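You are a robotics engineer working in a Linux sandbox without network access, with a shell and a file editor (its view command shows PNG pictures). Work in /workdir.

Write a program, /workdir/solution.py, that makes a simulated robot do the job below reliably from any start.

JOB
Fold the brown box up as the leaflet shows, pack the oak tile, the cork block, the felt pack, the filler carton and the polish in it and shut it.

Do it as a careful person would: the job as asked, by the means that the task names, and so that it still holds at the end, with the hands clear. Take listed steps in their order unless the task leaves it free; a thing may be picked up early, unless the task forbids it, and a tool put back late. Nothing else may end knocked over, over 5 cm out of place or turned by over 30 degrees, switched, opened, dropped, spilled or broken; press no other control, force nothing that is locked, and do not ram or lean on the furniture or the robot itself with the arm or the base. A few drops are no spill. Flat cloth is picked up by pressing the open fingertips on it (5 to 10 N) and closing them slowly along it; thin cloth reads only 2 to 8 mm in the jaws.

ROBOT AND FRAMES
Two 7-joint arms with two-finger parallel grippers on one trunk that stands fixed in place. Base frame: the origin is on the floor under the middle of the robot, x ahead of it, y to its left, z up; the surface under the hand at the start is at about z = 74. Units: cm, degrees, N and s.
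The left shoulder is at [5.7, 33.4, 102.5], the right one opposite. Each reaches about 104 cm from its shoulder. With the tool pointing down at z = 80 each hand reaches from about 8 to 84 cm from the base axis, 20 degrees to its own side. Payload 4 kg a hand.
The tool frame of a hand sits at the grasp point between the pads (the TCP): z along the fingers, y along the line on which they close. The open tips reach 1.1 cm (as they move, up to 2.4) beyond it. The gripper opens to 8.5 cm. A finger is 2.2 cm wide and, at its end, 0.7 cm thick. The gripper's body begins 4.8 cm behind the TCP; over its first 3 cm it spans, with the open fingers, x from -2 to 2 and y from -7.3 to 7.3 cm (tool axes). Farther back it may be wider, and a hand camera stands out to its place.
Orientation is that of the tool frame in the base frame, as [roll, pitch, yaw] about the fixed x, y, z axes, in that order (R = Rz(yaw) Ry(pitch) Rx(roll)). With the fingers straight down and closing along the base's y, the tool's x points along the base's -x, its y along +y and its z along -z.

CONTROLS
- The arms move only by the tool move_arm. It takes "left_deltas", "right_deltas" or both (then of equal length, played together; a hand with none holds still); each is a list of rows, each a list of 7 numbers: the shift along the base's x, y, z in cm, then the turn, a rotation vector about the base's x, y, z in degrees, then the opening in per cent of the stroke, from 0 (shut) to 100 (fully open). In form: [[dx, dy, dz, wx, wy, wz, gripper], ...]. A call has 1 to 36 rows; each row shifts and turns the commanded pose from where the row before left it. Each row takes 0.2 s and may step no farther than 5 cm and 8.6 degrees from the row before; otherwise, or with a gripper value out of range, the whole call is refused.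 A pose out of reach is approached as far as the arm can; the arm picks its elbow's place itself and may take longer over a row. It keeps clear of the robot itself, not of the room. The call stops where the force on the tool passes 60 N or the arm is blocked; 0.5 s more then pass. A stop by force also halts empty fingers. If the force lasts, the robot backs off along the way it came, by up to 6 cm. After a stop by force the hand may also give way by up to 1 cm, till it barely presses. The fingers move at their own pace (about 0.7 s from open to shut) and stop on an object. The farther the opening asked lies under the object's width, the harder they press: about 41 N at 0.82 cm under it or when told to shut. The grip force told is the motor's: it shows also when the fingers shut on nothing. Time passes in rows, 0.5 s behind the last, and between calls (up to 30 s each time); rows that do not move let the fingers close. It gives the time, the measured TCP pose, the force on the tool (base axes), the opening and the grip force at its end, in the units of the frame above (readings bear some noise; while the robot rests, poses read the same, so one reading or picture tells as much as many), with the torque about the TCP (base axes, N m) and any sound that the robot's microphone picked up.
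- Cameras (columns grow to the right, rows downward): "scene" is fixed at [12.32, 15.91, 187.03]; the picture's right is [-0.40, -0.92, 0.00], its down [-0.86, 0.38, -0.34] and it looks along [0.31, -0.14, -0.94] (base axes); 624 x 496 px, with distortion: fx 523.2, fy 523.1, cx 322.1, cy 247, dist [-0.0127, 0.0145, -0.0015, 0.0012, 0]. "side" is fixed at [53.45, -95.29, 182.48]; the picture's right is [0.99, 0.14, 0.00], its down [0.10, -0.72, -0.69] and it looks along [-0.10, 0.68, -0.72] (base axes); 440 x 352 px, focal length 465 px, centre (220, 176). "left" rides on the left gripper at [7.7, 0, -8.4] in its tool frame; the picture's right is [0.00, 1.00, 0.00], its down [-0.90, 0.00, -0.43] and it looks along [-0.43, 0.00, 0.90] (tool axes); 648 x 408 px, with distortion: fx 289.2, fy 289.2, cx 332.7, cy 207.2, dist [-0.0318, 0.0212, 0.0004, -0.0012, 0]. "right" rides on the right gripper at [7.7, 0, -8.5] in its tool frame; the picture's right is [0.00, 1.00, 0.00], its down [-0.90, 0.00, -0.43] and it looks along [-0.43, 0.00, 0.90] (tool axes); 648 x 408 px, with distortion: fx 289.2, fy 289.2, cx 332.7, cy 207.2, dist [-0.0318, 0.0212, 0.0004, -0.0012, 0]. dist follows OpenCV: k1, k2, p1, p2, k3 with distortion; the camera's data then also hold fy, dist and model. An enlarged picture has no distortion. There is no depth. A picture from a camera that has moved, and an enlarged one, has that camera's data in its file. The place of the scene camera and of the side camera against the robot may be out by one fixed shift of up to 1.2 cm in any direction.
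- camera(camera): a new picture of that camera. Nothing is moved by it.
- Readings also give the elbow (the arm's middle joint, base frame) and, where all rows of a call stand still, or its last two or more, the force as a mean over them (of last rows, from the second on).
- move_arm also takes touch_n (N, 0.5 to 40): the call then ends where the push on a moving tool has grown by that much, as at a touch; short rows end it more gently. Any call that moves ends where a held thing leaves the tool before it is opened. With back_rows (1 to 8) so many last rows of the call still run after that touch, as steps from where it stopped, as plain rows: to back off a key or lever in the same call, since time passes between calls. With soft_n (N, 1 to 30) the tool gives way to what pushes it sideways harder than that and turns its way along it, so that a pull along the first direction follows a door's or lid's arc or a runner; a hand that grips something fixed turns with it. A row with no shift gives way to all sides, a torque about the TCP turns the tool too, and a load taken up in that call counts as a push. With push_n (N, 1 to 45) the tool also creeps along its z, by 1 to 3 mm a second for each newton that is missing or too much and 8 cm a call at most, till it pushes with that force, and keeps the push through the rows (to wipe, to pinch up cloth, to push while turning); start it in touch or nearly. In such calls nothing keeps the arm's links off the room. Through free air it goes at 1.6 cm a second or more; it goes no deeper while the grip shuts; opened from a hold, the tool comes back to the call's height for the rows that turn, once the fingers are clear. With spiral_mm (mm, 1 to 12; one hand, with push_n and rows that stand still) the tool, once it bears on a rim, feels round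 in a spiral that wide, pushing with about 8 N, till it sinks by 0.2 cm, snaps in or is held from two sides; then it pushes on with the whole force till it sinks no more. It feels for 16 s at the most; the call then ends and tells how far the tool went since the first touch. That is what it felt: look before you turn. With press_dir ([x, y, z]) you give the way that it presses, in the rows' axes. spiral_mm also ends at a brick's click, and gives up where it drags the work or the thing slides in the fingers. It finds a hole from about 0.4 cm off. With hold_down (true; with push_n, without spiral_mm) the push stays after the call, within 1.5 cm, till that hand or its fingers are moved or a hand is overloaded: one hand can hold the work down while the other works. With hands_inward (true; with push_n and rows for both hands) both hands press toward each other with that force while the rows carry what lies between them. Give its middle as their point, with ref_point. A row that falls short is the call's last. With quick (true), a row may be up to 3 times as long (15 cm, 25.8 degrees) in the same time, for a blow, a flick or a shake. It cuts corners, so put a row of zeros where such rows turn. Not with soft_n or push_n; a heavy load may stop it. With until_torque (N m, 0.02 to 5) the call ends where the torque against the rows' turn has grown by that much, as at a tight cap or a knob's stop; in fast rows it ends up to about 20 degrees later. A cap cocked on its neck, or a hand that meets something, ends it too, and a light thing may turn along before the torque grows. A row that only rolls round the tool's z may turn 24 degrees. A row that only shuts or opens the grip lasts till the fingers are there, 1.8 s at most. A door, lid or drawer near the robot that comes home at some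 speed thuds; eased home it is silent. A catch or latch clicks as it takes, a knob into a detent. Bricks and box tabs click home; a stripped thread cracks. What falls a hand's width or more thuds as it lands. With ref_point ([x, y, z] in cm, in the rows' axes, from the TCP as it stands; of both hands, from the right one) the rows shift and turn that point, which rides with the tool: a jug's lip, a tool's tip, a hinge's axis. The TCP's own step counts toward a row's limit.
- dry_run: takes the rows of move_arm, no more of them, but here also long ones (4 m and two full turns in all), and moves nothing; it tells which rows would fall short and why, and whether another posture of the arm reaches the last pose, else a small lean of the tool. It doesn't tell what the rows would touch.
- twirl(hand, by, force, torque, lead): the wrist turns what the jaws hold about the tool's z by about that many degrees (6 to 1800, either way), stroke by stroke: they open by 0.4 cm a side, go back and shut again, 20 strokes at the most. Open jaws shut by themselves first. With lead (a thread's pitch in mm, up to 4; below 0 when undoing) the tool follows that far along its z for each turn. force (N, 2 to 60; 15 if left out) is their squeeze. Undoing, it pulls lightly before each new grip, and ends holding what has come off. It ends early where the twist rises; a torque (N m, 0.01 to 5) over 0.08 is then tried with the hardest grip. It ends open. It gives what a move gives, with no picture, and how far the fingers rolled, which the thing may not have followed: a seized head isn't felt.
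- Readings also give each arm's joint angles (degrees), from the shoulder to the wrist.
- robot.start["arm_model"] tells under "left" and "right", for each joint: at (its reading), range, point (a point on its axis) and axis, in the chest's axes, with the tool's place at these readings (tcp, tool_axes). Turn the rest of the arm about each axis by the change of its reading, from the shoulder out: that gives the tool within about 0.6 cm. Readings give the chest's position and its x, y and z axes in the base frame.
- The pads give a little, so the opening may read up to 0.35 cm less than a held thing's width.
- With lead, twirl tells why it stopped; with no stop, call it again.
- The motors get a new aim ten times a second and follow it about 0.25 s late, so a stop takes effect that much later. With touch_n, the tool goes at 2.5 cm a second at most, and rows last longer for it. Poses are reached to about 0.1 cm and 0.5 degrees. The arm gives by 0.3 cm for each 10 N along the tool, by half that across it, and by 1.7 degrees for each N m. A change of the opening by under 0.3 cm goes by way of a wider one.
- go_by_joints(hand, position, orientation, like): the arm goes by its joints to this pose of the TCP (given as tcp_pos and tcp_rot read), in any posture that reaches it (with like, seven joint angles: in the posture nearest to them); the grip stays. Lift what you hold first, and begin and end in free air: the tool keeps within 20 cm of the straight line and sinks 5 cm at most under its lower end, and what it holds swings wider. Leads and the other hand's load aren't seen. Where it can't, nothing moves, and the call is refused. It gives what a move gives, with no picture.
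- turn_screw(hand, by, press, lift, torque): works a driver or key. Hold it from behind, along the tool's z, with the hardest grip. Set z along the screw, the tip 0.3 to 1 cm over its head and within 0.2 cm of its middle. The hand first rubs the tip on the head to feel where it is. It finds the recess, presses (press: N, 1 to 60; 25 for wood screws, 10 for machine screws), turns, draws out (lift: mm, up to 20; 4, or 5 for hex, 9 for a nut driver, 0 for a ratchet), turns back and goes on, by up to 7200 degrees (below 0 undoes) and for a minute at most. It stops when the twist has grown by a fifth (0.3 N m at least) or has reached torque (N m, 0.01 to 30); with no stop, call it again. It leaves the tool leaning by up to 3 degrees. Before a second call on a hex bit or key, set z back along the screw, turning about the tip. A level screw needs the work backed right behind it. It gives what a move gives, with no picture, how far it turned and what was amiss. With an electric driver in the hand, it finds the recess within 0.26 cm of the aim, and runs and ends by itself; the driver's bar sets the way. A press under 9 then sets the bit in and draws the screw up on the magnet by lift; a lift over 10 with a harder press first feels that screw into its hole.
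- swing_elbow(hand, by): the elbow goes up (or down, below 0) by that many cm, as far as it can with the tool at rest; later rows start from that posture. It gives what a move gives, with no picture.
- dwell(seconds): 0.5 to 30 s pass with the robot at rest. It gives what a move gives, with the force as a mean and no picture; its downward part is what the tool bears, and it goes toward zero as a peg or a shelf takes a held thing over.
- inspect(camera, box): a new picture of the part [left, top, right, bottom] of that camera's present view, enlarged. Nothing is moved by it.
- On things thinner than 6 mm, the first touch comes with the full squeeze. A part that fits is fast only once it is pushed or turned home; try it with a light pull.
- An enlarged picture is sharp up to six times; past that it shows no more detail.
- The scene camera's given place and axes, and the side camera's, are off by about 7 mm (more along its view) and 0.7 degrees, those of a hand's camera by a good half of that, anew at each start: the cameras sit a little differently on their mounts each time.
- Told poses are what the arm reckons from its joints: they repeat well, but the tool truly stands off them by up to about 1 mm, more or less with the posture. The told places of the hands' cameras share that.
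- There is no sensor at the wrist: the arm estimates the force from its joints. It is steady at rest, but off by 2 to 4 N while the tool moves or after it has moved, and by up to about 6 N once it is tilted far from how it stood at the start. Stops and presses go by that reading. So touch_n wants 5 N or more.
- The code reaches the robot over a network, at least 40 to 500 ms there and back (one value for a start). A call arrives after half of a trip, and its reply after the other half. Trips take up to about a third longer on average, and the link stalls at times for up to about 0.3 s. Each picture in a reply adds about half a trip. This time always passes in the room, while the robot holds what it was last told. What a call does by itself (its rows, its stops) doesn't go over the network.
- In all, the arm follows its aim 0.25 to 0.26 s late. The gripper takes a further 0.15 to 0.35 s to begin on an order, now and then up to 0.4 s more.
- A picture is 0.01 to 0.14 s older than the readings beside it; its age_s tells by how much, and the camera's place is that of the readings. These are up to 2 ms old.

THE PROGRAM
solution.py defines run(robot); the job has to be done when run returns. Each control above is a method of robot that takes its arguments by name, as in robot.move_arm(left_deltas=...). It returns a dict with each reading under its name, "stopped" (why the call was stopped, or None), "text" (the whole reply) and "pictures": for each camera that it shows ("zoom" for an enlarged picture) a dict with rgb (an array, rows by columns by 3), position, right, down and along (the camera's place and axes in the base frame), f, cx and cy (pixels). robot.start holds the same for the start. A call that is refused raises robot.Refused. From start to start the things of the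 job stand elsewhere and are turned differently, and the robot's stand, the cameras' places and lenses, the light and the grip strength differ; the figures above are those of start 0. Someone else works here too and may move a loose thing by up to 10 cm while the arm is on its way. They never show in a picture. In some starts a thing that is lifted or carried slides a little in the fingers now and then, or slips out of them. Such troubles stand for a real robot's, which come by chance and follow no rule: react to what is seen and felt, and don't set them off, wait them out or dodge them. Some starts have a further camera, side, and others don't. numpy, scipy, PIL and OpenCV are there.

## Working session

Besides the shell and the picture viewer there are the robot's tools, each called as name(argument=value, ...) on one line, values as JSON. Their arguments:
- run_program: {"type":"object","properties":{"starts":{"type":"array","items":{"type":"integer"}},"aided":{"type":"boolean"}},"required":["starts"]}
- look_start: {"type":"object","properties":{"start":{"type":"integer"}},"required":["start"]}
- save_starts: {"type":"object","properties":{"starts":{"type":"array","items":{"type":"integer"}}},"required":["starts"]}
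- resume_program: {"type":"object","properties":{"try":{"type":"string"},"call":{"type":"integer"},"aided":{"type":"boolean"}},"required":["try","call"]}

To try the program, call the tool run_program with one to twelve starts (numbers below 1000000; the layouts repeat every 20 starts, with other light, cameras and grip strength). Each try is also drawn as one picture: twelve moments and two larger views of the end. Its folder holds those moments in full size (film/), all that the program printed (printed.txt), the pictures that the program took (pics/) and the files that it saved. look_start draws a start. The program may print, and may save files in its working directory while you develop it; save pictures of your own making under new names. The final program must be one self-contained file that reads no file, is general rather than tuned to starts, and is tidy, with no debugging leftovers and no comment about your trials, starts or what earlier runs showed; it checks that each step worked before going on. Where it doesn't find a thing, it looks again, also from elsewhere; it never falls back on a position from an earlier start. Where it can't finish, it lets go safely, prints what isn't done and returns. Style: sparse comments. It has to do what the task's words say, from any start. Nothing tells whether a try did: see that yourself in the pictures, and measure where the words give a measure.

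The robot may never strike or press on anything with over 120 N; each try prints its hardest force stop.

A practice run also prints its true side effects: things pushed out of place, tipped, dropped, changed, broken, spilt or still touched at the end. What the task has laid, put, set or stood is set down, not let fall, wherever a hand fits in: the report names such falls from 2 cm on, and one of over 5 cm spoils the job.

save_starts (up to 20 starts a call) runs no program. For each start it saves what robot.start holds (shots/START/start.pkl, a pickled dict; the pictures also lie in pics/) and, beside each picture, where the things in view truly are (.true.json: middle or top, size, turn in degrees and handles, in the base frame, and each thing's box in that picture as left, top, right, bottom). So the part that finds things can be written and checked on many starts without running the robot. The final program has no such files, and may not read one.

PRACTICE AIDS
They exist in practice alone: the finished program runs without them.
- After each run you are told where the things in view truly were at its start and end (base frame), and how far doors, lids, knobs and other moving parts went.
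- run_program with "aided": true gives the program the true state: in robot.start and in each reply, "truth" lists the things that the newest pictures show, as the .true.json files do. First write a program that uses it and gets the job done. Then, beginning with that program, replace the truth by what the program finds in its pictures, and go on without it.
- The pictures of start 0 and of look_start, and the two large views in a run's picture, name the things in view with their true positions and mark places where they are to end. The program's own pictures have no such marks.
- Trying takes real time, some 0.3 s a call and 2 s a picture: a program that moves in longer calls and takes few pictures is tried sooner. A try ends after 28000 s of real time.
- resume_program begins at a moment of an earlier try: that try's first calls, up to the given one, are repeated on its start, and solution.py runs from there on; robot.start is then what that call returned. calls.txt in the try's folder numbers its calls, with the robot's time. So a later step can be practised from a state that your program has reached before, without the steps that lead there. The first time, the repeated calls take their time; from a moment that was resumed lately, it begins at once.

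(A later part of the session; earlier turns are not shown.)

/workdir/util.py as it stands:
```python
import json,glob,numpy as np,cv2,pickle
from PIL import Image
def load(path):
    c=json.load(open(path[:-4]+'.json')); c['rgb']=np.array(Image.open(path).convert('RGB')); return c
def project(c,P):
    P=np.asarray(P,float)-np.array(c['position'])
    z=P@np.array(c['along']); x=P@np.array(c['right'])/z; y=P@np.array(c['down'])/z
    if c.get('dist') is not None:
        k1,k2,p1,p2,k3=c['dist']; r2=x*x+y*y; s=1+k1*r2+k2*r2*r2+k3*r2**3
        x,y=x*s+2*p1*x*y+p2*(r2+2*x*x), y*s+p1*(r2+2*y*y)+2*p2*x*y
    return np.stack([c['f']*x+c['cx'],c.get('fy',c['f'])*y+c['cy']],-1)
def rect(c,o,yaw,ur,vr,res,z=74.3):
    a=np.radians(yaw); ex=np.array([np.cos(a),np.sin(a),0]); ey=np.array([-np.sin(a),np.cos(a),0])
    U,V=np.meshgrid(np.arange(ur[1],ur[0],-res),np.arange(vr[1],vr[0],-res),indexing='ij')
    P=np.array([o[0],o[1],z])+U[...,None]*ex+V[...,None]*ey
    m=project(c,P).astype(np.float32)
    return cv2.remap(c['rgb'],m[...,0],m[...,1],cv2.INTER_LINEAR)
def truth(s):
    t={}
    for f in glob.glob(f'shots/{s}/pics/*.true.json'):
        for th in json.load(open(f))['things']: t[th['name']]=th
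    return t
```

View /workdir/my/m.png

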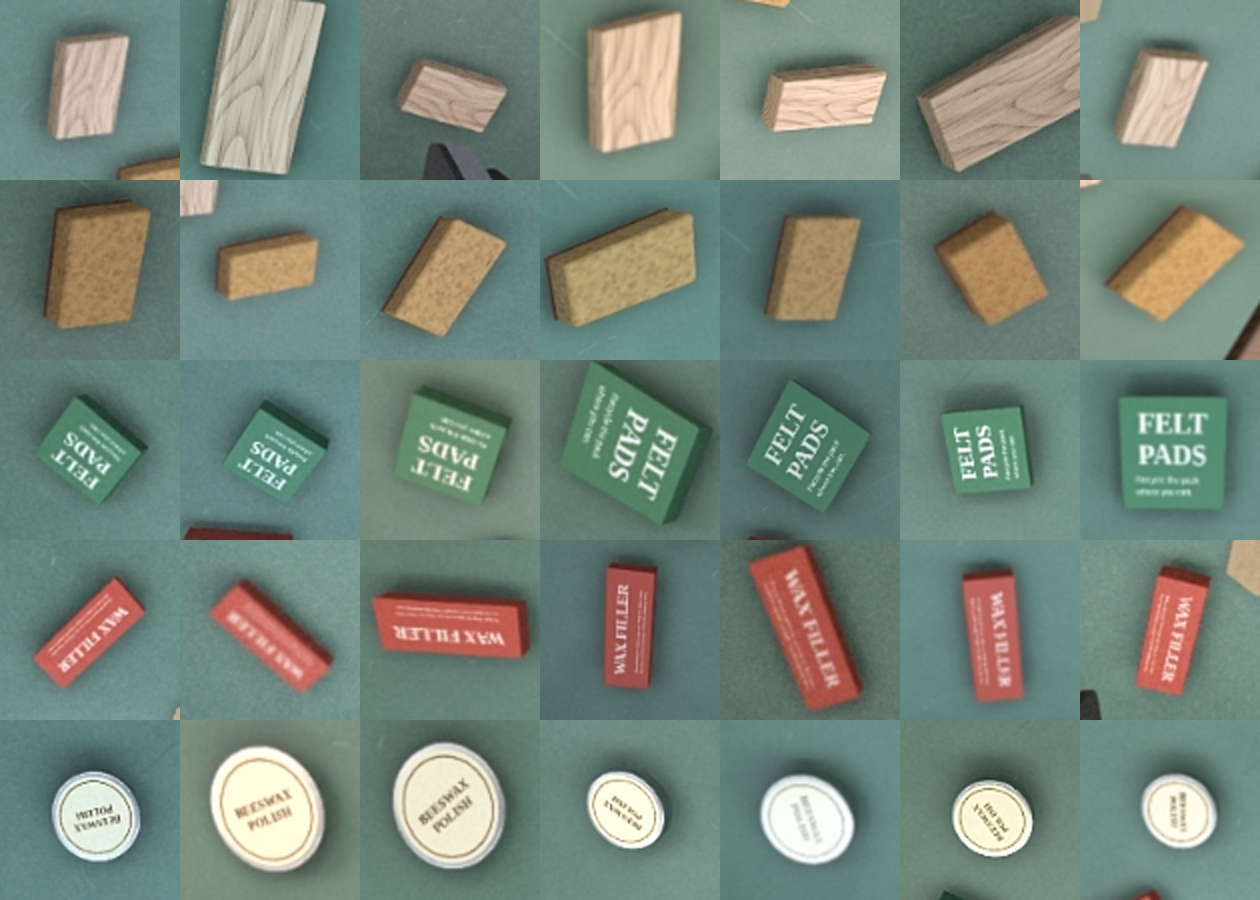

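```bash
cd /workdir && cat > geo.py <<'E'
import itertools

import cv2
import numpy as np
from scipy.optimize import least_squares
from scipy.spatial.transform import Rotation as Rot

HANDS = ('left', 'right')
OTHER = {'left': 'right', 'right': 'left'}
OUTWARD = {'left': 1.0, 'right': -1.0}
TABLE = 74.0

# The box's frame lies on the table under the middle of its floor: U leads away from the robot, V toward the lid.
U, V, UP = np.eye(3)
SIDES = {-1: 'near', 1: 'far'}
CARD = 0.3
SIDE_U, WING_U = 10.15, 9.7
EAR_V, WALL_V, LID_V, FLAP_V, INNER_EDGE = 10.32, 10.66, 15.55, 35.85, 20.9
WALL, LID, WING, FLAP = 4.9, 20.3, 4.1, 3.95


class Trouble(Exception):
    pass


def turn(vec):
    return Rot.from_rotvec(np.asarray(vec, float), degrees=True).as_matrix()


def rotvec(R):
    return Rot.from_matrix(R).as_rotvec(degrees=True)


def unit(v):
    return np.asarray(v, float) / np.linalg.norm(v)


def rotvec_between(a, b):
    axis = np.cross(a, b)
    size = np.linalg.norm(axis)
    return axis * np.degrees(np.arctan2(size, a @ b)) / max(size, 1e-12)


def cos(deg):
    return np.cos(np.radians(deg))


def sin(deg):
    return np.sin(np.radians(deg))


def heading(deg):
    return np.array([cos(deg), sin(deg), 0.0])


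def bearing(v):
    return np.degrees(np.arctan2(v[1], v[0]))


def wrap(deg, period=360):
    return (deg + period / 2) % period - period / 2


def grid(*axes):
    return np.stack(np.meshgrid(*axes, indexing='ij'), -1).reshape(-1, len(axes)).astype(float)


def placed(points, pose):
    """Points of a thing in the base frame, at a pose (x, y, yaw) on the table or at an array of poses."""
    x, y, yaw = np.moveaxis(np.asarray(pose, float), -1, 0)[..., None]
    u, v, z = np.asarray(points, float).T
    c, s = cos(yaw), sin(yaw)
    return np.stack([x + c * u - s * v, y + s * u + c * v, TABLE + z + 0 * x], -1)


def mirrored(*half):
    return list(half) + [(-u, v) for u, v in half[::-1]]


# Each panel: its parent, the way outward from its crease, the crease's place along that way, and its flat outline.
PANELS = {
    'floor': (None, V, 0.0, mirrored((SIDE_U, -WALL_V), (SIDE_U, WALL_V))),
    'front wall': ('floor', -V, WALL_V, mirrored((10.3, -WALL_V), (10.3, -15.54))),
    'wall top': ('front wall', -V, 15.54, mirrored((10.3, -15.54), (10.3, -16.24))),
    'inner wall': ('wall top', -V, 16.24, mirrored((9.9, -16.24), (9.57, -INNER_EDGE), (7.3, -INNER_EDGE), (7.1, -21.2),
                                                   (4.2, -21.2), (4.0, -INNER_EDGE))),
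    'back wall': ('floor', V, WALL_V, mirrored((SIDE_U, WALL_V), (SIDE_U, LID_V))),
    'lid': ('back wall', V, LID_V, mirrored((WING_U, LID_V), (WING_U, FLAP_V))),
    'flap': ('lid', V, FLAP_V, mirrored((9.15, FLAP_V), (8.0, FLAP_V + FLAP))),
    **{f'{name} {part}': (parent, out, crease, [(side * u, v) for u, v in outline])
       for side, name in SIDES.items() for part, parent, out, crease, outline in (
           ('side', 'floor', side * U, SIDE_U, [(SIDE_U, -EAR_V), (15.07, -EAR_V), (15.07, EAR_V), (SIDE_U, EAR_V)]),
           ('front ear', name + ' side', -V, EAR_V, [(10.55, -EAR_V), (14.9, -EAR_V), (14.9, -14.2), (13.9, -16.2), (10.55, -16.2)]),
           ('back ear', name + ' side', V, EAR_V, [(10.55, EAR_V), (14.9, EAR_V), (14.9, 13.9), (13.9, 15.9), (10.55, 15.9)]),
           ('wing', 'lid', side * U, WING_U, [(WING_U, 16.2), (11.3, 16.55), (12.6, 17.5), (13.5, 19.0), (13.8, 20.7),
                                              (13.8, 33.45), (WING_U, 35.1)]))},
}


def rim(outline, spacing=0.8):
    """Points along an outline, and the way outward at each."""
    corners = np.array([(u, v, 0.0) for u, v in outline])
    ahead = np.roll(corners, -1, 0)
    sense = np.sign(np.cross(corners, ahead)[:, 2].sum())
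    points, normals = [], []
    for a, b in zip(corners, ahead):
        count = round(np.linalg.norm(b - a) / spacing)
        points += [a + (b - a) * (k + 0.5) / count for k in range(count)]
        normals += [sense * np.cross(unit(b - a), UP)] * count
    return np.array(points), np.array(normals)


def field(outline, spacing=2.5):
    """Points along an outline and spread over what it encloses."""
    low, high = np.min(outline, 0), np.max(outline, 0)
    inner = grid(*[np.arange(a + 1.5, b - 1, spacing) for a, b in zip(low, high)], [0])
    return np.vstack([rim(outline, 1.2)[0], inner])


CORNERS = {name: np.array([(u, v, 0.0) for u, v in panel[3]]) for name, panel in PANELS.items()}
RIMS = {name: rim(panel[3]) for name, panel in PANELS.items()}
FIELDS = {name: field(panel[3]) for name, panel in PANELS.items()}


def frames(bends):
    """The turn and the shift that take each panel's middle plane from the flat blank to its folded place."""
    found = {None: (np.eye(3), CARD / 2 * UP)}
    for name, (parent, out, crease, _) in PANELS.items():
        R, t = found[parent]
        bent = R @ turn(bends[name] * np.cross(out, UP))
        found[name] = bent, t + crease * (R - bent) @ out
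    del found[None]
    return found


def folded(parts, bends):
    return [parts[name] @ R.T + t for name, (R, t) in frames(bends).items()]
E
cat > vis.py <<'E'


class View:
    """A picture. Its tint is log(R/G), log(B/G) and log G, each less that of the card."""

    def __init__(self, camera, picture, offsets):
        self.camera, self.offsets = camera, offsets
        self.position = np.array(picture['position'], float)
        self.axes = np.array([picture[key] for key in ('right', 'down', 'along')], float).T
        self.focal = np.array([picture['f'], picture.get('fy') or picture['f']])
        self.centre = np.array([picture['cx'], picture['cy']])
        self.lens = np.zeros(5) if picture.get('dist') is None else picture['dist']
        log = np.log(cv2.GaussianBlur(np.asarray(picture['rgb'], np.float32), (0, 0), 0.7) + 4)
        tint = np.dstack([log[..., 0] - log[..., 1], log[..., 2] - log[..., 1], log[..., 1]])
        some = tint[::4, ::4][tint[::4, ::4, 2] > 4.2]
        table, card = some[some[:, 0] < -0.12] - TABLE_TINT, some[(some[:, 0] > 0.03) & (some[:, 1] < -0.09)]
        sample = table if len(table) > min(800, len(card)) else card
        self.tint = tint - np.median(sample if len(sample) else tint.reshape(-1, 3), 0).astype(np.float32)
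        red, blue, light = cv2.split(self.tint)
        self.table = ((red < -0.25) & (light > -1.2)).astype(np.float32)
        self.card = ((red > -0.08) & (red < 0.3) & (blue < 0.06) & (light > -1.5)).astype(np.float32)
        self.white = ((np.abs(red + 0.12) < 0.07) & (blue > 0.1) & (light > -0.15)).astype(np.float32)

    def project(self, points, offset=None):
        offset = self.offsets[self.camera] if offset is None else offset
        seen = ((points - self.position) @ self.axes - offset[:3]) @ turn(offset[3:])
        x, y = np.moveaxis(np.clip(seen[..., :2] / np.maximum(seen[..., 2:], 0.5), -3, 3), -1, 0)
        k1, k2, p1, p2, k3 = self.lens
        r2 = np.minimum(x * x + y * y, 2.2)
        scale = 1 + r2 * (k1 + r2 * (k2 + r2 * k3))
        bent = [x * scale + 2 * p1 * x * y + p2 * (r2 + 2 * x * x), y * scale + 2 * p2 * x * y + p1 * (r2 + 2 * y * y)]
        return np.stack(bent, -1) * self.focal + self.centre

    def read(self, image, points):
        return pick(image, self.project(points))

    def silhouette(self, pose, bends):
        mask = np.zeros(self.card.shape, np.uint8)
        for name, (R, t) in frames(bends).items():
            points = np.vstack([CORNERS[name], RIMS[name][0]]) @ R.T + t
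            points = placed(np.vstack([points + CARD / 2 * R[:, 2], points - CARD / 2 * R[:, 2]]), pose)
            seen = (points - self.position) @ self.axes
            points = points[np.abs(seen[:, :2]).max(1) < 3 * seen[:, 2]]
            if len(points) > 2:
                cv2.fillConvexPoly(mask, cv2.convexHull(np.int32(8 * self.project(points))), 1, shift=3)
        return mask.astype(np.float32)

    def edges(self, pose, bends, span):
        """Finds where card gives way to table within span cm of the box's outline.

        Gives the flat points, the pixels found for them, the normals in the picture and a weight (0 where none was found).
        """
        flat, points, tangents, normals = {}, [], [], []
        for name, (R, t) in frames(bends).items():
            p, n = RIMS[name]
            spin = turn(pose[2] * UP) @ R
            sight = (self.position - placed(p @ R.T + t, pose)) @ spin
            flat[name] = p - CARD / 2 * np.sign(sight[:, 2:] * (sight * n).sum(1, keepdims=True)) * UP
            points.append(placed(flat[name] @ R.T + t, pose))
            tangents.append(np.cross(n, UP) @ spin.T)
            normals.append(n @ spin.T)
        points = np.vstack(points)
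        pixels = self.project(points)
        normal = (self.project(points + 0.1 * np.vstack(tangents)) - pixels)[:, ::-1] * [1, -1]
        normal *= np.sign((normal * (self.project(points + 0.1 * np.vstack(normals)) - pixels)).sum(1, keepdims=True))
        normal /= np.linalg.norm(normal, axis=1, keepdims=True) + 1e-9
        scale = self.focal[0] / np.maximum((points - self.position) @ self.axes[:, 2], 8)
        steps = np.arange(-30, 31)
        red = pick(self.tint[..., 0] + 0.17, pixels[:, None] + steps[:, None] * normal[:, None]) - 0.17
        card, table = [pick(image, pixels[:, None] + steps[:, None] * normal[:, None]) > 0.9 for image in (self.card, self.table)]
        fall = (red[:, 2:-4] - red[:, 4:-2]) * card[:, :-6] * table[:, 6:] * (np.abs(steps[3:-3]) <= 1 + span * scale[:, None])
        best = fall.argmax(1)
        window = np.take_along_axis(red, best[:, None] + np.arange(7), 1)
        share = np.clip((window - window[:, -1:]) / np.maximum(window[:, :1] - window[:, -1:], 0.1), 0, 1)
        found = (fall.max(1) > 0.06) & (pick(self.silhouette(pose, bends), pixels[:, None] + [[2], [4]] * normal[:, None]).max(1) < 0.5)
        return flat, pixels + (steps[best] - 0.5 + share.sum(1))[:, None] * normal, normal, found / (0.4 + 0.05 * scale)


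TABLE_TINT = np.array([-0.35, 0.13, -0.2])


def pick(image, pixels):
    flat = np.ascontiguousarray(pixels, np.float32).reshape(-1, pixels.shape[-2], 2)
    parts = [cv2.remap(image, flat[k:k + 30000], None, cv2.INTER_LINEAR) for k in range(0, len(flat), 30000)]
    return np.concatenate(parts).reshape(pixels.shape[:-1] + image.shape[2:])


def search(score, pose, span, step, finest=0.1):
    """The pose with the highest score within span of a pose, on ever finer grids."""
    span, step = np.array(span, float), np.array(step, float)
    while True:
        poses = pose + grid(*[np.arange(-round(a / b), round(a / b) + 1) * b for a, b in zip(span, step)])
        scores = np.concatenate([score(poses[k:k + 2000]) for k in range(0, len(poses), 2000)])
        pose = poses[scores.argmax()]
        if step[0] <= finest:
            return pose, scores.max()
        span, step = step, step / 3


def locate_box(views, pose, bends, span):
    """A coarse pose: the one at which the panels cover most card and least table."""
    points = np.vstack(folded({name: p - 0.5 * n for name, (p, n) in RIMS.items()}, bends))[::4]
    images = [view.card - 2 * view.table for view in views]
    return search(lambda poses: sum(view.read(image, placed(points, poses)).mean(1) for view, image in zip(views, images)),
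                  pose, span, (2.5, 2.5, 7.5), 0.3)[0]


def fit_box(views, pose, bends, slack=None, calibrate=False, spans=(1.2, 0.5, 0.25)):
    """Fits the outline to the pictures: the pose, the bends in slack (their leeway) and, if asked, the cameras' offsets.

    Gives the pose, the bends, how sure each of the fitted numbers is, and the share of the outline that was found.
    """
    slack, bends = slack or {}, dict(bends)
    offsets = views[0].offsets
    cameras = sorted({view.camera for view in views}) if calibrate else []
    prior = np.concatenate([pose, [bends[name] for name in slack], np.zeros(6 * len(cameras))])
    leeway = np.concatenate([[1.0, 1.0, 2.0], list(slack.values())] + [np.full(6, 0.4 if c in HANDS else 0.8) for c in cameras])

    def unpack(x):
        bends.update(zip(slack, x[3:]))
        offsets.update(zip(cameras, x[3 + len(slack):].reshape(-1, 6).copy()))
        return x[:3]

    def misses(x):
        pose = unpack(x)
        where = frames(bends)
        parts = []
        for view, (flat, pixels, normal, weight) in zip(views, found):
            points = np.vstack([flat[name] @ R.T + t for name, (R, t) in where.items()])[weight > 0]
            miss = ((view.project(placed(points, pose)) - pixels[weight > 0]) * normal[weight > 0]).sum(1) * weight[weight > 0]
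            parts.append(0.4 * miss / (1 + miss ** 2) ** 0.3)
        return np.concatenate(parts + [(x - prior) / leeway])
    x = np.concatenate([prior[:3 + len(slack)]] + [offsets[c] for c in cameras])
    for span in spans:
        found = [view.edges(unpack(x), bends, span) for view in views]
        result = least_squares(misses, x, x_scale=leeway, max_nfev=8)
        x = result.x
    doubt = np.sqrt(np.diag(np.linalg.inv(result.jac.T @ result.jac)))
    return unpack(x), bends, doubt, sum(np.count_nonzero(edge[3]) for edge in found)
E
cat > my/t1.py <<'E'
import sys,time; sys.path.insert(0,'.')
exec(open('geo.py').read()+open('vis.py').read())
from util import truth,pickle,Image
np.set_printoptions(precision=2,suppress=True,linewidth=170)
acc=0;cnt=0; RES={}
for s in range(20):
    st=pickle.load(open(f'shots/{s}/start.pkl','rb')); b=truth(s)['brown box']; T=np.array(b['centre'][:2]+[b['yaw']])
    t=time.time(); off={c:np.zeros(6) for c in st['pictures']}; views=[View(c,p,off) for c,p in st['pictures'].items()]
    bends=dict.fromkeys(PANELS,0.0)
    p0=locate_box(views,[52,-5,0],bends,(22,35,45)); t1=time.time()
    p,_,d,n=fit_box(views,p0,bends,calibrate=True,spans=(2.5,1.2,.5,.25))
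    print(s,p0-T,p-T,d[:3],n,off['left'],round(t1-t,1),round(time.time()-t1,1))
    RES[s]=(p,off)
    G=grid(np.arange(-17,17,.05),np.arange(-23,42,.05),[0.15]).reshape(680,1300,3)
    for v in views:
        if v.camera in HANDS:
            P=placed(G.reshape(-1,3),p).reshape(G.shape); w=v.read(cv2.dilate(v.card+v.table,np.ones((5,5))),P)
            acc=acc+w[...,None]*v.read(v.tint,P); cnt=cnt+w
m=acc/cnt[...,None]; np.save('my/avg.npy',m); pickle.dump(RES,open('my/res.pkl','wb'))
E
python3 my/t1.py
```

```text
0 [ 0.4  -0.22  0.67] [-0.3  -0.31  0.1 ] [0.29 0.27 0.24] 658 [-0.15  0.16  0.39 -0.04 -0.25 -0.23] 0.5 0.8
1 [0.31 0.33 0.33] [-0.03 -0.11  0.51] [0.29 0.28 0.24] 551 [ 0.09 -0.15  1.13  0.08  0.19  0.23] 0.4 0.9
2 [-0.48 -0.24 -0.33] [-0.37 -0.02  0.08] [0.28 0.28 0.24] 707 [ 0.06 -0.02  0.1  -0.26  0.15 -0.16] 0.4 0.8
3 [ 0.51 -0.13 -0.5 ] [ 0.38 -0.05 -0.3 ] [0.3  0.3  0.27] 491 [ 0.15 -0.12  0.09  0.07  0.16  0.04] 0.4 0.7
4 [-0.47 -0.39 -1.5 ] [-0.3  -0.22 -0.2 ] [0.28 0.27 0.24] 584 [ 0.13 -0.25  0.13  0.    0.37  0.3 ] 0.4 0.8
5 [ 0.79  0.31 -0.17] [0.35 0.05 0.15] [0.29 0.29 0.24] 561 [-0.14 -0.1   0.02  0.05 -0.04  0.01] 0.4 0.8
6 [-0.11  0.29 -0.5 ] [-0.1  -0.07 -0.27] [0.28 0.28 0.23] 717 [-0.09 -0.04 -0.13 -0.23 -0.25  0.04] 0.4 0.9
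7 [-1.03  1.12  0.67] [-0.2   0.1   0.69] [0.3  0.3  0.27] 448 [-0.18 -0.51  0.48  0.28  0.03  0.25] 0.4 0.8
8 [-0.31 -1.08 -0.67] [ 0.02  0.05 -0.35] [0.3  0.3  0.26] 497 [-0.17  0.01  0.11  0.06 -0.08 -0.07] 0.4 1.0
9 [0.09 0.47 0.  ] [-0.15  0.29 -0.17] [0.29 0.28 0.25] 567 [0.08 0.11 0.63 0.   0.31 0.08] 0.4 0.8
10 [0.43 0.04 0.17] [0.32 0.12 0.1 ] [0.29 0.29 0.26] 552 [-0.2  -0.3   0.08  0.1  -0.17 -0.1 ] 0.4 0.8
11 [ 0.26  0.09 -1.17] [-0.07  0.1  -0.48] [0.29 0.28 0.25] 681 [-0.   -0.33  1.17  0.08 -0.02 -0.17] 0.4 0.9
12 [0.92 0.83 1.5 ] [ 0.21  0.32 -0.36] [0.28 0.28 0.25] 572 [-0.28 -0.23  0.5   0.13  0.05 -0.24] 0.5 0.9
13 [ 0.48  1.44 -0.33] [-0.16 -0.09 -0.  ] [0.28 0.28 0.24] 661 [ 0.17 -0.04  0.59 -0.33 -0.13 -0.29] 0.4 0.9
14 [0.17 1.84 0.67] [0.31 0.1  0.29] [0.29 0.28 0.25] 529 [ 0.25 -0.22 -0.1   0.14  0.4   0.08] 0.4 1.0
15 [-0.44 -0.33  0.  ] [-0.48  0.15 -0.12] [0.28 0.28 0.23] 538 [-0.02 -0.1   0.18 -0.28  0.06  0.08] 0.4 0.8
16 [-0.01  0.18  0.  ] [-0.03  0.3  -0.2 ] [0.28 0.28 0.24] 740 [-0.07 -0.33 -0.23  0.23  0.07 -0.03] 0.4 0.8
17 [-0.21  0.59  1.  ] [0.04 0.26 0.8 ] [0.28 0.28 0.24] 701 [-0.3  -0.11  0.72 -0.16  0.15 -0.05] 0.5 0.8
18 [-1.3   1.04 -2.67] [0.14 0.02 0.29] [0.28 0.28 0.23] 669 [-0.02  0.17 -1.05 -0.26 -0.47  0.22] 0.4 0.9
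19 [ 0.38 -0.23  0.5 ] [-0.11 -0.05  0.37] [0.29 0.28 0.23] 540 [-0.25 -0.4   0.99  0.11  0.04  0.13] 0.4 0.9
```

```bash
cd /workdir && ls && wc -l *.py && cat geo.py && cat vis.py
```

```text
dev.py
e1.py
e2.py
fake.py
fitk.py
fk.py
geo.py
job.py
last.py
lib.py
mk.py
mont.py
my
pics
rep.py
runs
shots
solution.py
start0
util.py
vis.py
   77 dev.py
    3 e1.py
    3 e2.py
   54 fake.py
   23 fitk.py
    2 fk.py
  137 geo.py
  396 job.py
   11 last.py
  233 lib.py
    9 mk.py
   15 mont.py
    6 rep.py
  712 solution.py
   22 util.py
  139 vis.py
 1842 total
import itertools

import cv2
import numpy as np
from scipy.optimize import least_squares
from scipy.spatial.transform import Rotation as Rot

HANDS = ('left', 'right')
OTHER = {'left': 'right', 'right': 'left'}
OUTWARD = {'left': 1.0, 'right': -1.0}
TABLE = 74.0

# The box's frame lies on the table under the middle of its floor: U leads away from the robot, V toward the lid.
U, V, UP = np.eye(3)
SIDES = {-1: 'near', 1: 'far'}
CARD = 0.3
SIDE_U, WING_U = 10.15, 9.7
EAR_V, WALL_V, LID_V, FLAP_V, INNER_EDGE = 10.32, 10.66, 15.55, 35.85, 20.9
WALL, LID, WING, FLAP = 4.9, 20.3, 4.1, 3.95


class Trouble(Exception):
    pass


def turn(vec):
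    return Rot.from_rotvec(np.asarray(vec, float), degrees=True).as_matrix()


def rotvec(R):
    return Rot.from_matrix(R).as_rotvec(degrees=True)


def unit(v):
    return np.asarray(v, float) / np.linalg.norm(v)


def rotvec_between(a, b):
    axis = np.cross(a, b)
    size = np.linalg.norm(axis)
    return axis * np.degrees(np.arctan2(size, a @ b)) / max(size, 1e-12)


def cos(deg):
    return np.cos(np.radians(deg))


def sin(deg):
    return np.sin(np.radians(deg))


def heading(deg):
    return np.array([cos(deg), sin(deg), 0.0])


def bearing(v):
    return np.degrees(np.arctan2(v[1], v[0]))


def wrap(deg, period=360):
    return (deg + period / 2) % period - period / 2


def grid(*axes):
    return np.stack(np.meshgrid(*axes, indexing='ij'), -1).reshape(-1, len(axes)).astype(float)


def placed(points, pose):
    """Points of a thing in the base frame, at a pose (x, y, yaw) on the table or at an array of poses."""
    x, y, yaw = np.moveaxis(np.asarray(pose, float), -1, 0)[..., None]
    u, v, z = np.asarray(points, float).T
    c, s = cos(yaw), sin(yaw)
    return np.stack([x + c * u - s * v, y + s * u + c * v, TABLE + z + 0 * x], -1)


def mirrored(*half):
    return list(half) + [(-u, v) for u, v in half[::-1]]


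# Each panel: its parent, the way outward from its crease, the crease's place along that way, and its flat outline.
PANELS = {
    'floor': (None, V, 0.0, mirrored((SIDE_U, -WALL_V), (SIDE_U, WALL_V))),
    'front wall': ('floor', -V, WALL_V, mirrored((10.3, -WALL_V), (10.3, -15.54))),
    'wall top': ('front wall', -V, 15.54, mirrored((10.3, -15.54), (10.3, -16.24))),
    'inner wall': ('wall top', -V, 16.24, mirrored((9.9, -16.24), (9.57, -INNER_EDGE), (7.3, -INNER_EDGE), (7.1, -21.2),
                                                   (4.2, -21.2), (4.0, -INNER_EDGE))),
    'back wall': ('floor', V, WALL_V, mirrored((SIDE_U, WALL_V), (SIDE_U, LID_V))),
    'lid': ('back wall', V, LID_V, mirrored((WING_U, LID_V), (WING_U, FLAP_V))),
    'flap': ('lid', V, FLAP_V, mirrored((9.15, FLAP_V), (8.0, FLAP_V + FLAP))),
    **{f'{name} {part}': (parent, out, crease, [(side * u, v) for u, v in outline])
       for side, name in SIDES.items() for part, parent, out, crease, outline in (
           ('side', 'floor', side * U, SIDE_U, [(SIDE_U, -EAR_V), (15.07, -EAR_V), (15.07, EAR_V), (SIDE_U, EAR_V)]),
           ('front ear', name + ' side', -V, EAR_V, [(10.55, -EAR_V), (14.9, -EAR_V), (14.9, -14.2), (13.9, -16.2), (10.55, -16.2)]),
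           ('back ear', name + ' side', V, EAR_V, [(10.55, EAR_V), (14.9, EAR_V), (14.9, 13.9), (13.9, 15.9), (10.55, 15.9)]),
           ('wing', 'lid', side * U, WING_U, [(WING_U, 16.2), (11.3, 16.55), (12.6, 17.5), (13.5, 19.0), (13.8, 20.7),
                                              (13.8, 33.45), (WING_U, 35.1)]))},
}


def rim(outline, spacing=0.8):
    """Points along an outline, and the way outward at each."""
    corners = np.array([(u, v, 0.0) for u, v in outline])
    ahead = np.roll(corners, -1, 0)
    sense = np.sign(np.cross(corners, ahead)[:, 2].sum())
    points, normals = [], []
    for a, b in zip(corners, ahead):
        count = round(np.linalg.norm(b - a) / spacing)
        points += [a + (b - a) * (k + 0.5) / count for k in range(count)]
        normals += [sense * np.cross(unit(b - a), UP)] * count
    return np.array(points), np.array(normals)


def field(outline, spacing=2.5):
    """Points along an outline and spread over what it encloses."""
    low, high = np.min(outline, 0), np.max(outline, 0)
    inner = grid(*[np.arange(a + 1.5, b - 1, spacing) for a, b in zip(low, high)], [0])
    return np.vstack([rim(outline, 1.2)[0], inner])


CORNERS = {name: np.array([(u, v, 0.0) for u, v in panel[3]]) for name, panel in PANELS.items()}
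RIMS = {name: rim(panel[3]) for name, panel in PANELS.items()}
FIELDS = {name: field(panel[3]) for name, panel in PANELS.items()}


def frames(bends):
    """The turn and the shift that take each panel's middle plane from the flat blank to its folded place."""
    found = {None: (np.eye(3), CARD / 2 * UP)}
    for name, (parent, out, crease, _) in PANELS.items():
        R, t = found[parent]
        bent = R @ turn(bends[name] * np.cross(out, UP))
        found[name] = bent, t + crease * (R - bent) @ out
    del found[None]
    return found


def folded(parts, bends):
    return [parts[name] @ R.T + t for name, (R, t) in frames(bends).items()]


class View:
    """A picture. Its tint is log(R/G), log(B/G) and log G, each less that of the card."""

    def __init__(self, camera, picture, offsets):
        self.camera, self.offsets = camera, offsets
        self.position = np.array(picture['position'], float)
        self.axes = np.array([picture[key] for key in ('right', 'down', 'along')], float).T
        self.focal = np.array([picture['f'], picture.get('fy') or picture['f']])
        self.centre = np.array([picture['cx'], picture['cy']])
        self.lens = np.zeros(5) if picture.get('dist') is None else picture['dist']
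        log = np.log(cv2.GaussianBlur(np.asarray(picture['rgb'], np.float32), (0, 0), 0.7) + 4)
        tint = np.dstack([log[..., 0] - log[..., 1], log[..., 2] - log[..., 1], log[..., 1]])
        some = tint[::4, ::4][tint[::4, ::4, 2] > 4.2]
        table, card = some[some[:, 0] < -0.12] - TABLE_TINT, some[(some[:, 0] > 0.03) & (some[:, 1] < -0.09)]
        sample = table if len(table) > min(800, len(card)) else card
        self.tint = tint - np.median(sample if len(sample) else tint.reshape(-1, 3), 0).astype(np.float32)
        red, blue, light = cv2.split(self.tint)
        self.table = ((red < -0.25) & (light > -1.2)).astype(np.float32)
        self.card = ((red > -0.08) & (red < 0.3) & (blue < 0.06) & (light > -1.5)).astype(np.float32)
        self.white = ((np.abs(red + 0.12) < 0.07) & (blue > 0.1) & (light > -0.15)).astype(np.float32)

    def project(self, points, offset=None):
        offset = self.offsets[self.camera] if offset is None else offset
        seen = ((points - self.position) @ self.axes - offset[:3]) @ turn(offset[3:])
        x, y = np.moveaxis(np.clip(seen[..., :2] / np.maximum(seen[..., 2:], 0.5), -3, 3), -1, 0)
        k1, k2, p1, p2, k3 = self.lens
        r2 = np.minimum(x * x + y * y, 2.2)
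        scale = 1 + r2 * (k1 + r2 * (k2 + r2 * k3))
        bent = [x * scale + 2 * p1 * x * y + p2 * (r2 + 2 * x * x), y * scale + 2 * p2 * x * y + p1 * (r2 + 2 * y * y)]
        return np.stack(bent, -1) * self.focal + self.centre

    def read(self, image, points):
        return pick(image, self.project(points))

    def silhouette(self, pose, bends):
        mask = np.zeros(self.card.shape, np.uint8)
        for name, (R, t) in frames(bends).items():
            points = np.vstack([CORNERS[name], RIMS[name][0]]) @ R.T + t
            points = placed(np.vstack([points + CARD / 2 * R[:, 2], points - CARD / 2 * R[:, 2]]), pose)
            seen = (points - self.position) @ self.axes
            points = points[np.abs(seen[:, :2]).max(1) < 3 * seen[:, 2]]
            if len(points) > 2:
                cv2.fillConvexPoly(mask, cv2.convexHull(np.int32(8 * self.project(points))), 1, shift=3)
        return mask.astype(np.float32)

    def edges(self, pose, bends, span):
        """Finds where card gives way to table within span cm of the box's outline.

        Gives the flat points, the pixels found for them, the normals in the picture and a weight (0 where none was found).
        """
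        flat, points, tangents, normals = {}, [], [], []
        for name, (R, t) in frames(bends).items():
            p, n = RIMS[name]
            spin = turn(pose[2] * UP) @ R
            sight = (self.position - placed(p @ R.T + t, pose)) @ spin
            flat[name] = p - CARD / 2 * np.sign(sight[:, 2:] * (sight * n).sum(1, keepdims=True)) * UP
            points.append(placed(flat[name] @ R.T + t, pose))
            tangents.append(np.cross(n, UP) @ spin.T)
            normals.append(n @ spin.T)
        points = np.vstack(points)
        pixels = self.project(points)
        normal = (self.project(points + 0.1 * np.vstack(tangents)) - pixels)[:, ::-1] * [1, -1]
        normal *= np.sign((normal * (self.project(points + 0.1 * np.vstack(normals)) - pixels)).sum(1, keepdims=True))
        normal /= np.linalg.norm(normal, axis=1, keepdims=True) + 1e-9
        scale = self.focal[0] / np.maximum((points - self.position) @ self.axes[:, 2], 8)
        steps = np.arange(-30, 31)
        red = pick(self.tint[..., 0] + 0.17, pixels[:, None] + steps[:, None] * normal[:, None]) - 0.17
        card, table = [pick(image, pixels[:, None] + steps[:, None] * normal[:, None]) > 0.9 for image in (self.card, self.table)]
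        fall = (red[:, 2:-4] - red[:, 4:-2]) * card[:, :-6] * table[:, 6:] * (np.abs(steps[3:-3]) <= 1 + span * scale[:, None])
        best = fall.argmax(1)
        window = np.take_along_axis(red, best[:, None] + np.arange(7), 1)
        share = np.clip((window - window[:, -1:]) / np.maximum(window[:, :1] - window[:, -1:], 0.1), 0, 1)
        found = (fall.max(1) > 0.06) & (pick(self.silhouette(pose, bends), pixels[:, None] + [[2], [4]] * normal[:, None]).max(1) < 0.5)
        return flat, pixels + (steps[best] - 0.5 + share.sum(1))[:, None] * normal, normal, found / (0.4 + 0.05 * scale)


TABLE_TINT = np.array([-0.35, 0.13, -0.2])


def pick(image, pixels):
    flat = np.ascontiguousarray(pixels, np.float32).reshape(-1, pixels.shape[-2], 2)
    parts = [cv2.remap(image, flat[k:k + 30000], None, cv2.INTER_LINEAR) for k in range(0, len(flat), 30000)]
    return np.concatenate(parts).reshape(pixels.shape[:-1] + image.shape[2:])


def search(score, pose, span, step, finest=0.1):
    """The pose with the highest score within span of a pose, on ever finer grids."""
    span, step = np.array(span, float), np.array(step, float)
    while True:
        poses = pose + grid(*[np.arange(-round(a / b), round(a / b) + 1) * b for a, b in zip(span, step)])
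        scores = np.concatenate([score(poses[k:k + 2000]) for k in range(0, len(poses), 2000)])
        pose = poses[scores.argmax()]
        if step[0] <= finest:
            return pose, scores.max()
        span, step = step, step / 3


def locate_box(views, pose, bends, span):
    """A coarse pose: the one at which the panels cover most card and least table."""
    points = np.vstack(folded({name: p - 0.5 * n for name, (p, n) in RIMS.items()}, bends))[::4]
    images = [view.card - 2 * view.table for view in views]
    return search(lambda poses: sum(view.read(image, placed(points, poses)).mean(1) for view, image in zip(views, images)),
                  pose, span, (2.5, 2.5, 7.5), 0.3)[0]


def fit_box(views, pose, bends, slack=None, calibrate=False, spans=(1.2, 0.5, 0.25)):
    """Fits the outline to the pictures: the pose, the bends in slack (their leeway) and, if asked, the cameras' offsets.

    Gives the pose, the bends, how sure each of the fitted numbers is, and the share of the outline that was found.
    """
    slack, bends = slack or {}, dict(bends)
    offsets = views[0].offsets
    cameras = sorted({view.camera for view in views}) if calibrate else []
    prior = np.concatenate([pose, [bends[name] for name in slack], np.zeros(6 * len(cameras))])
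    leeway = np.concatenate([[1.0, 1.0, 2.0], list(slack.values())] + [np.full(6, 0.4 if c in HANDS else 0.8) for c in cameras])

    def unpack(x):
        bends.update(zip(slack, x[3:]))
        offsets.update(zip(cameras, x[3 + len(slack):].reshape(-1, 6).copy()))
        return x[:3]

    def misses(x):
        pose = unpack(x)
        where = frames(bends)
        parts = []
        for view, (flat, pixels, normal, weight) in zip(views, found):
            points = np.vstack([flat[name] @ R.T + t for name, (R, t) in where.items()])[weight > 0]
            miss = ((view.project(placed(points, pose)) - pixels[weight > 0]) * normal[weight > 0]).sum(1) * weight[weight > 0]
            parts.append(0.4 * miss / (1 + miss ** 2) ** 0.3)
        return np.concatenate(parts + [(x - prior) / leeway])
    x = np.concatenate([prior[:3 + len(slack)]] + [offsets[c] for c in cameras])
    for span in spans:
        found = [view.edges(unpack(x), bends, span) for view in views]
        result = least_squares(misses, x, x_scale=leeway, max_nfev=8)
        x = result.x
    doubt = np.sqrt(np.diag(np.linalg.inv(result.jac.T @ result.jac)))
    return unpack(x), bends, doubt, sum(np.count_nonzero(edge[3]) for edge in found)
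```

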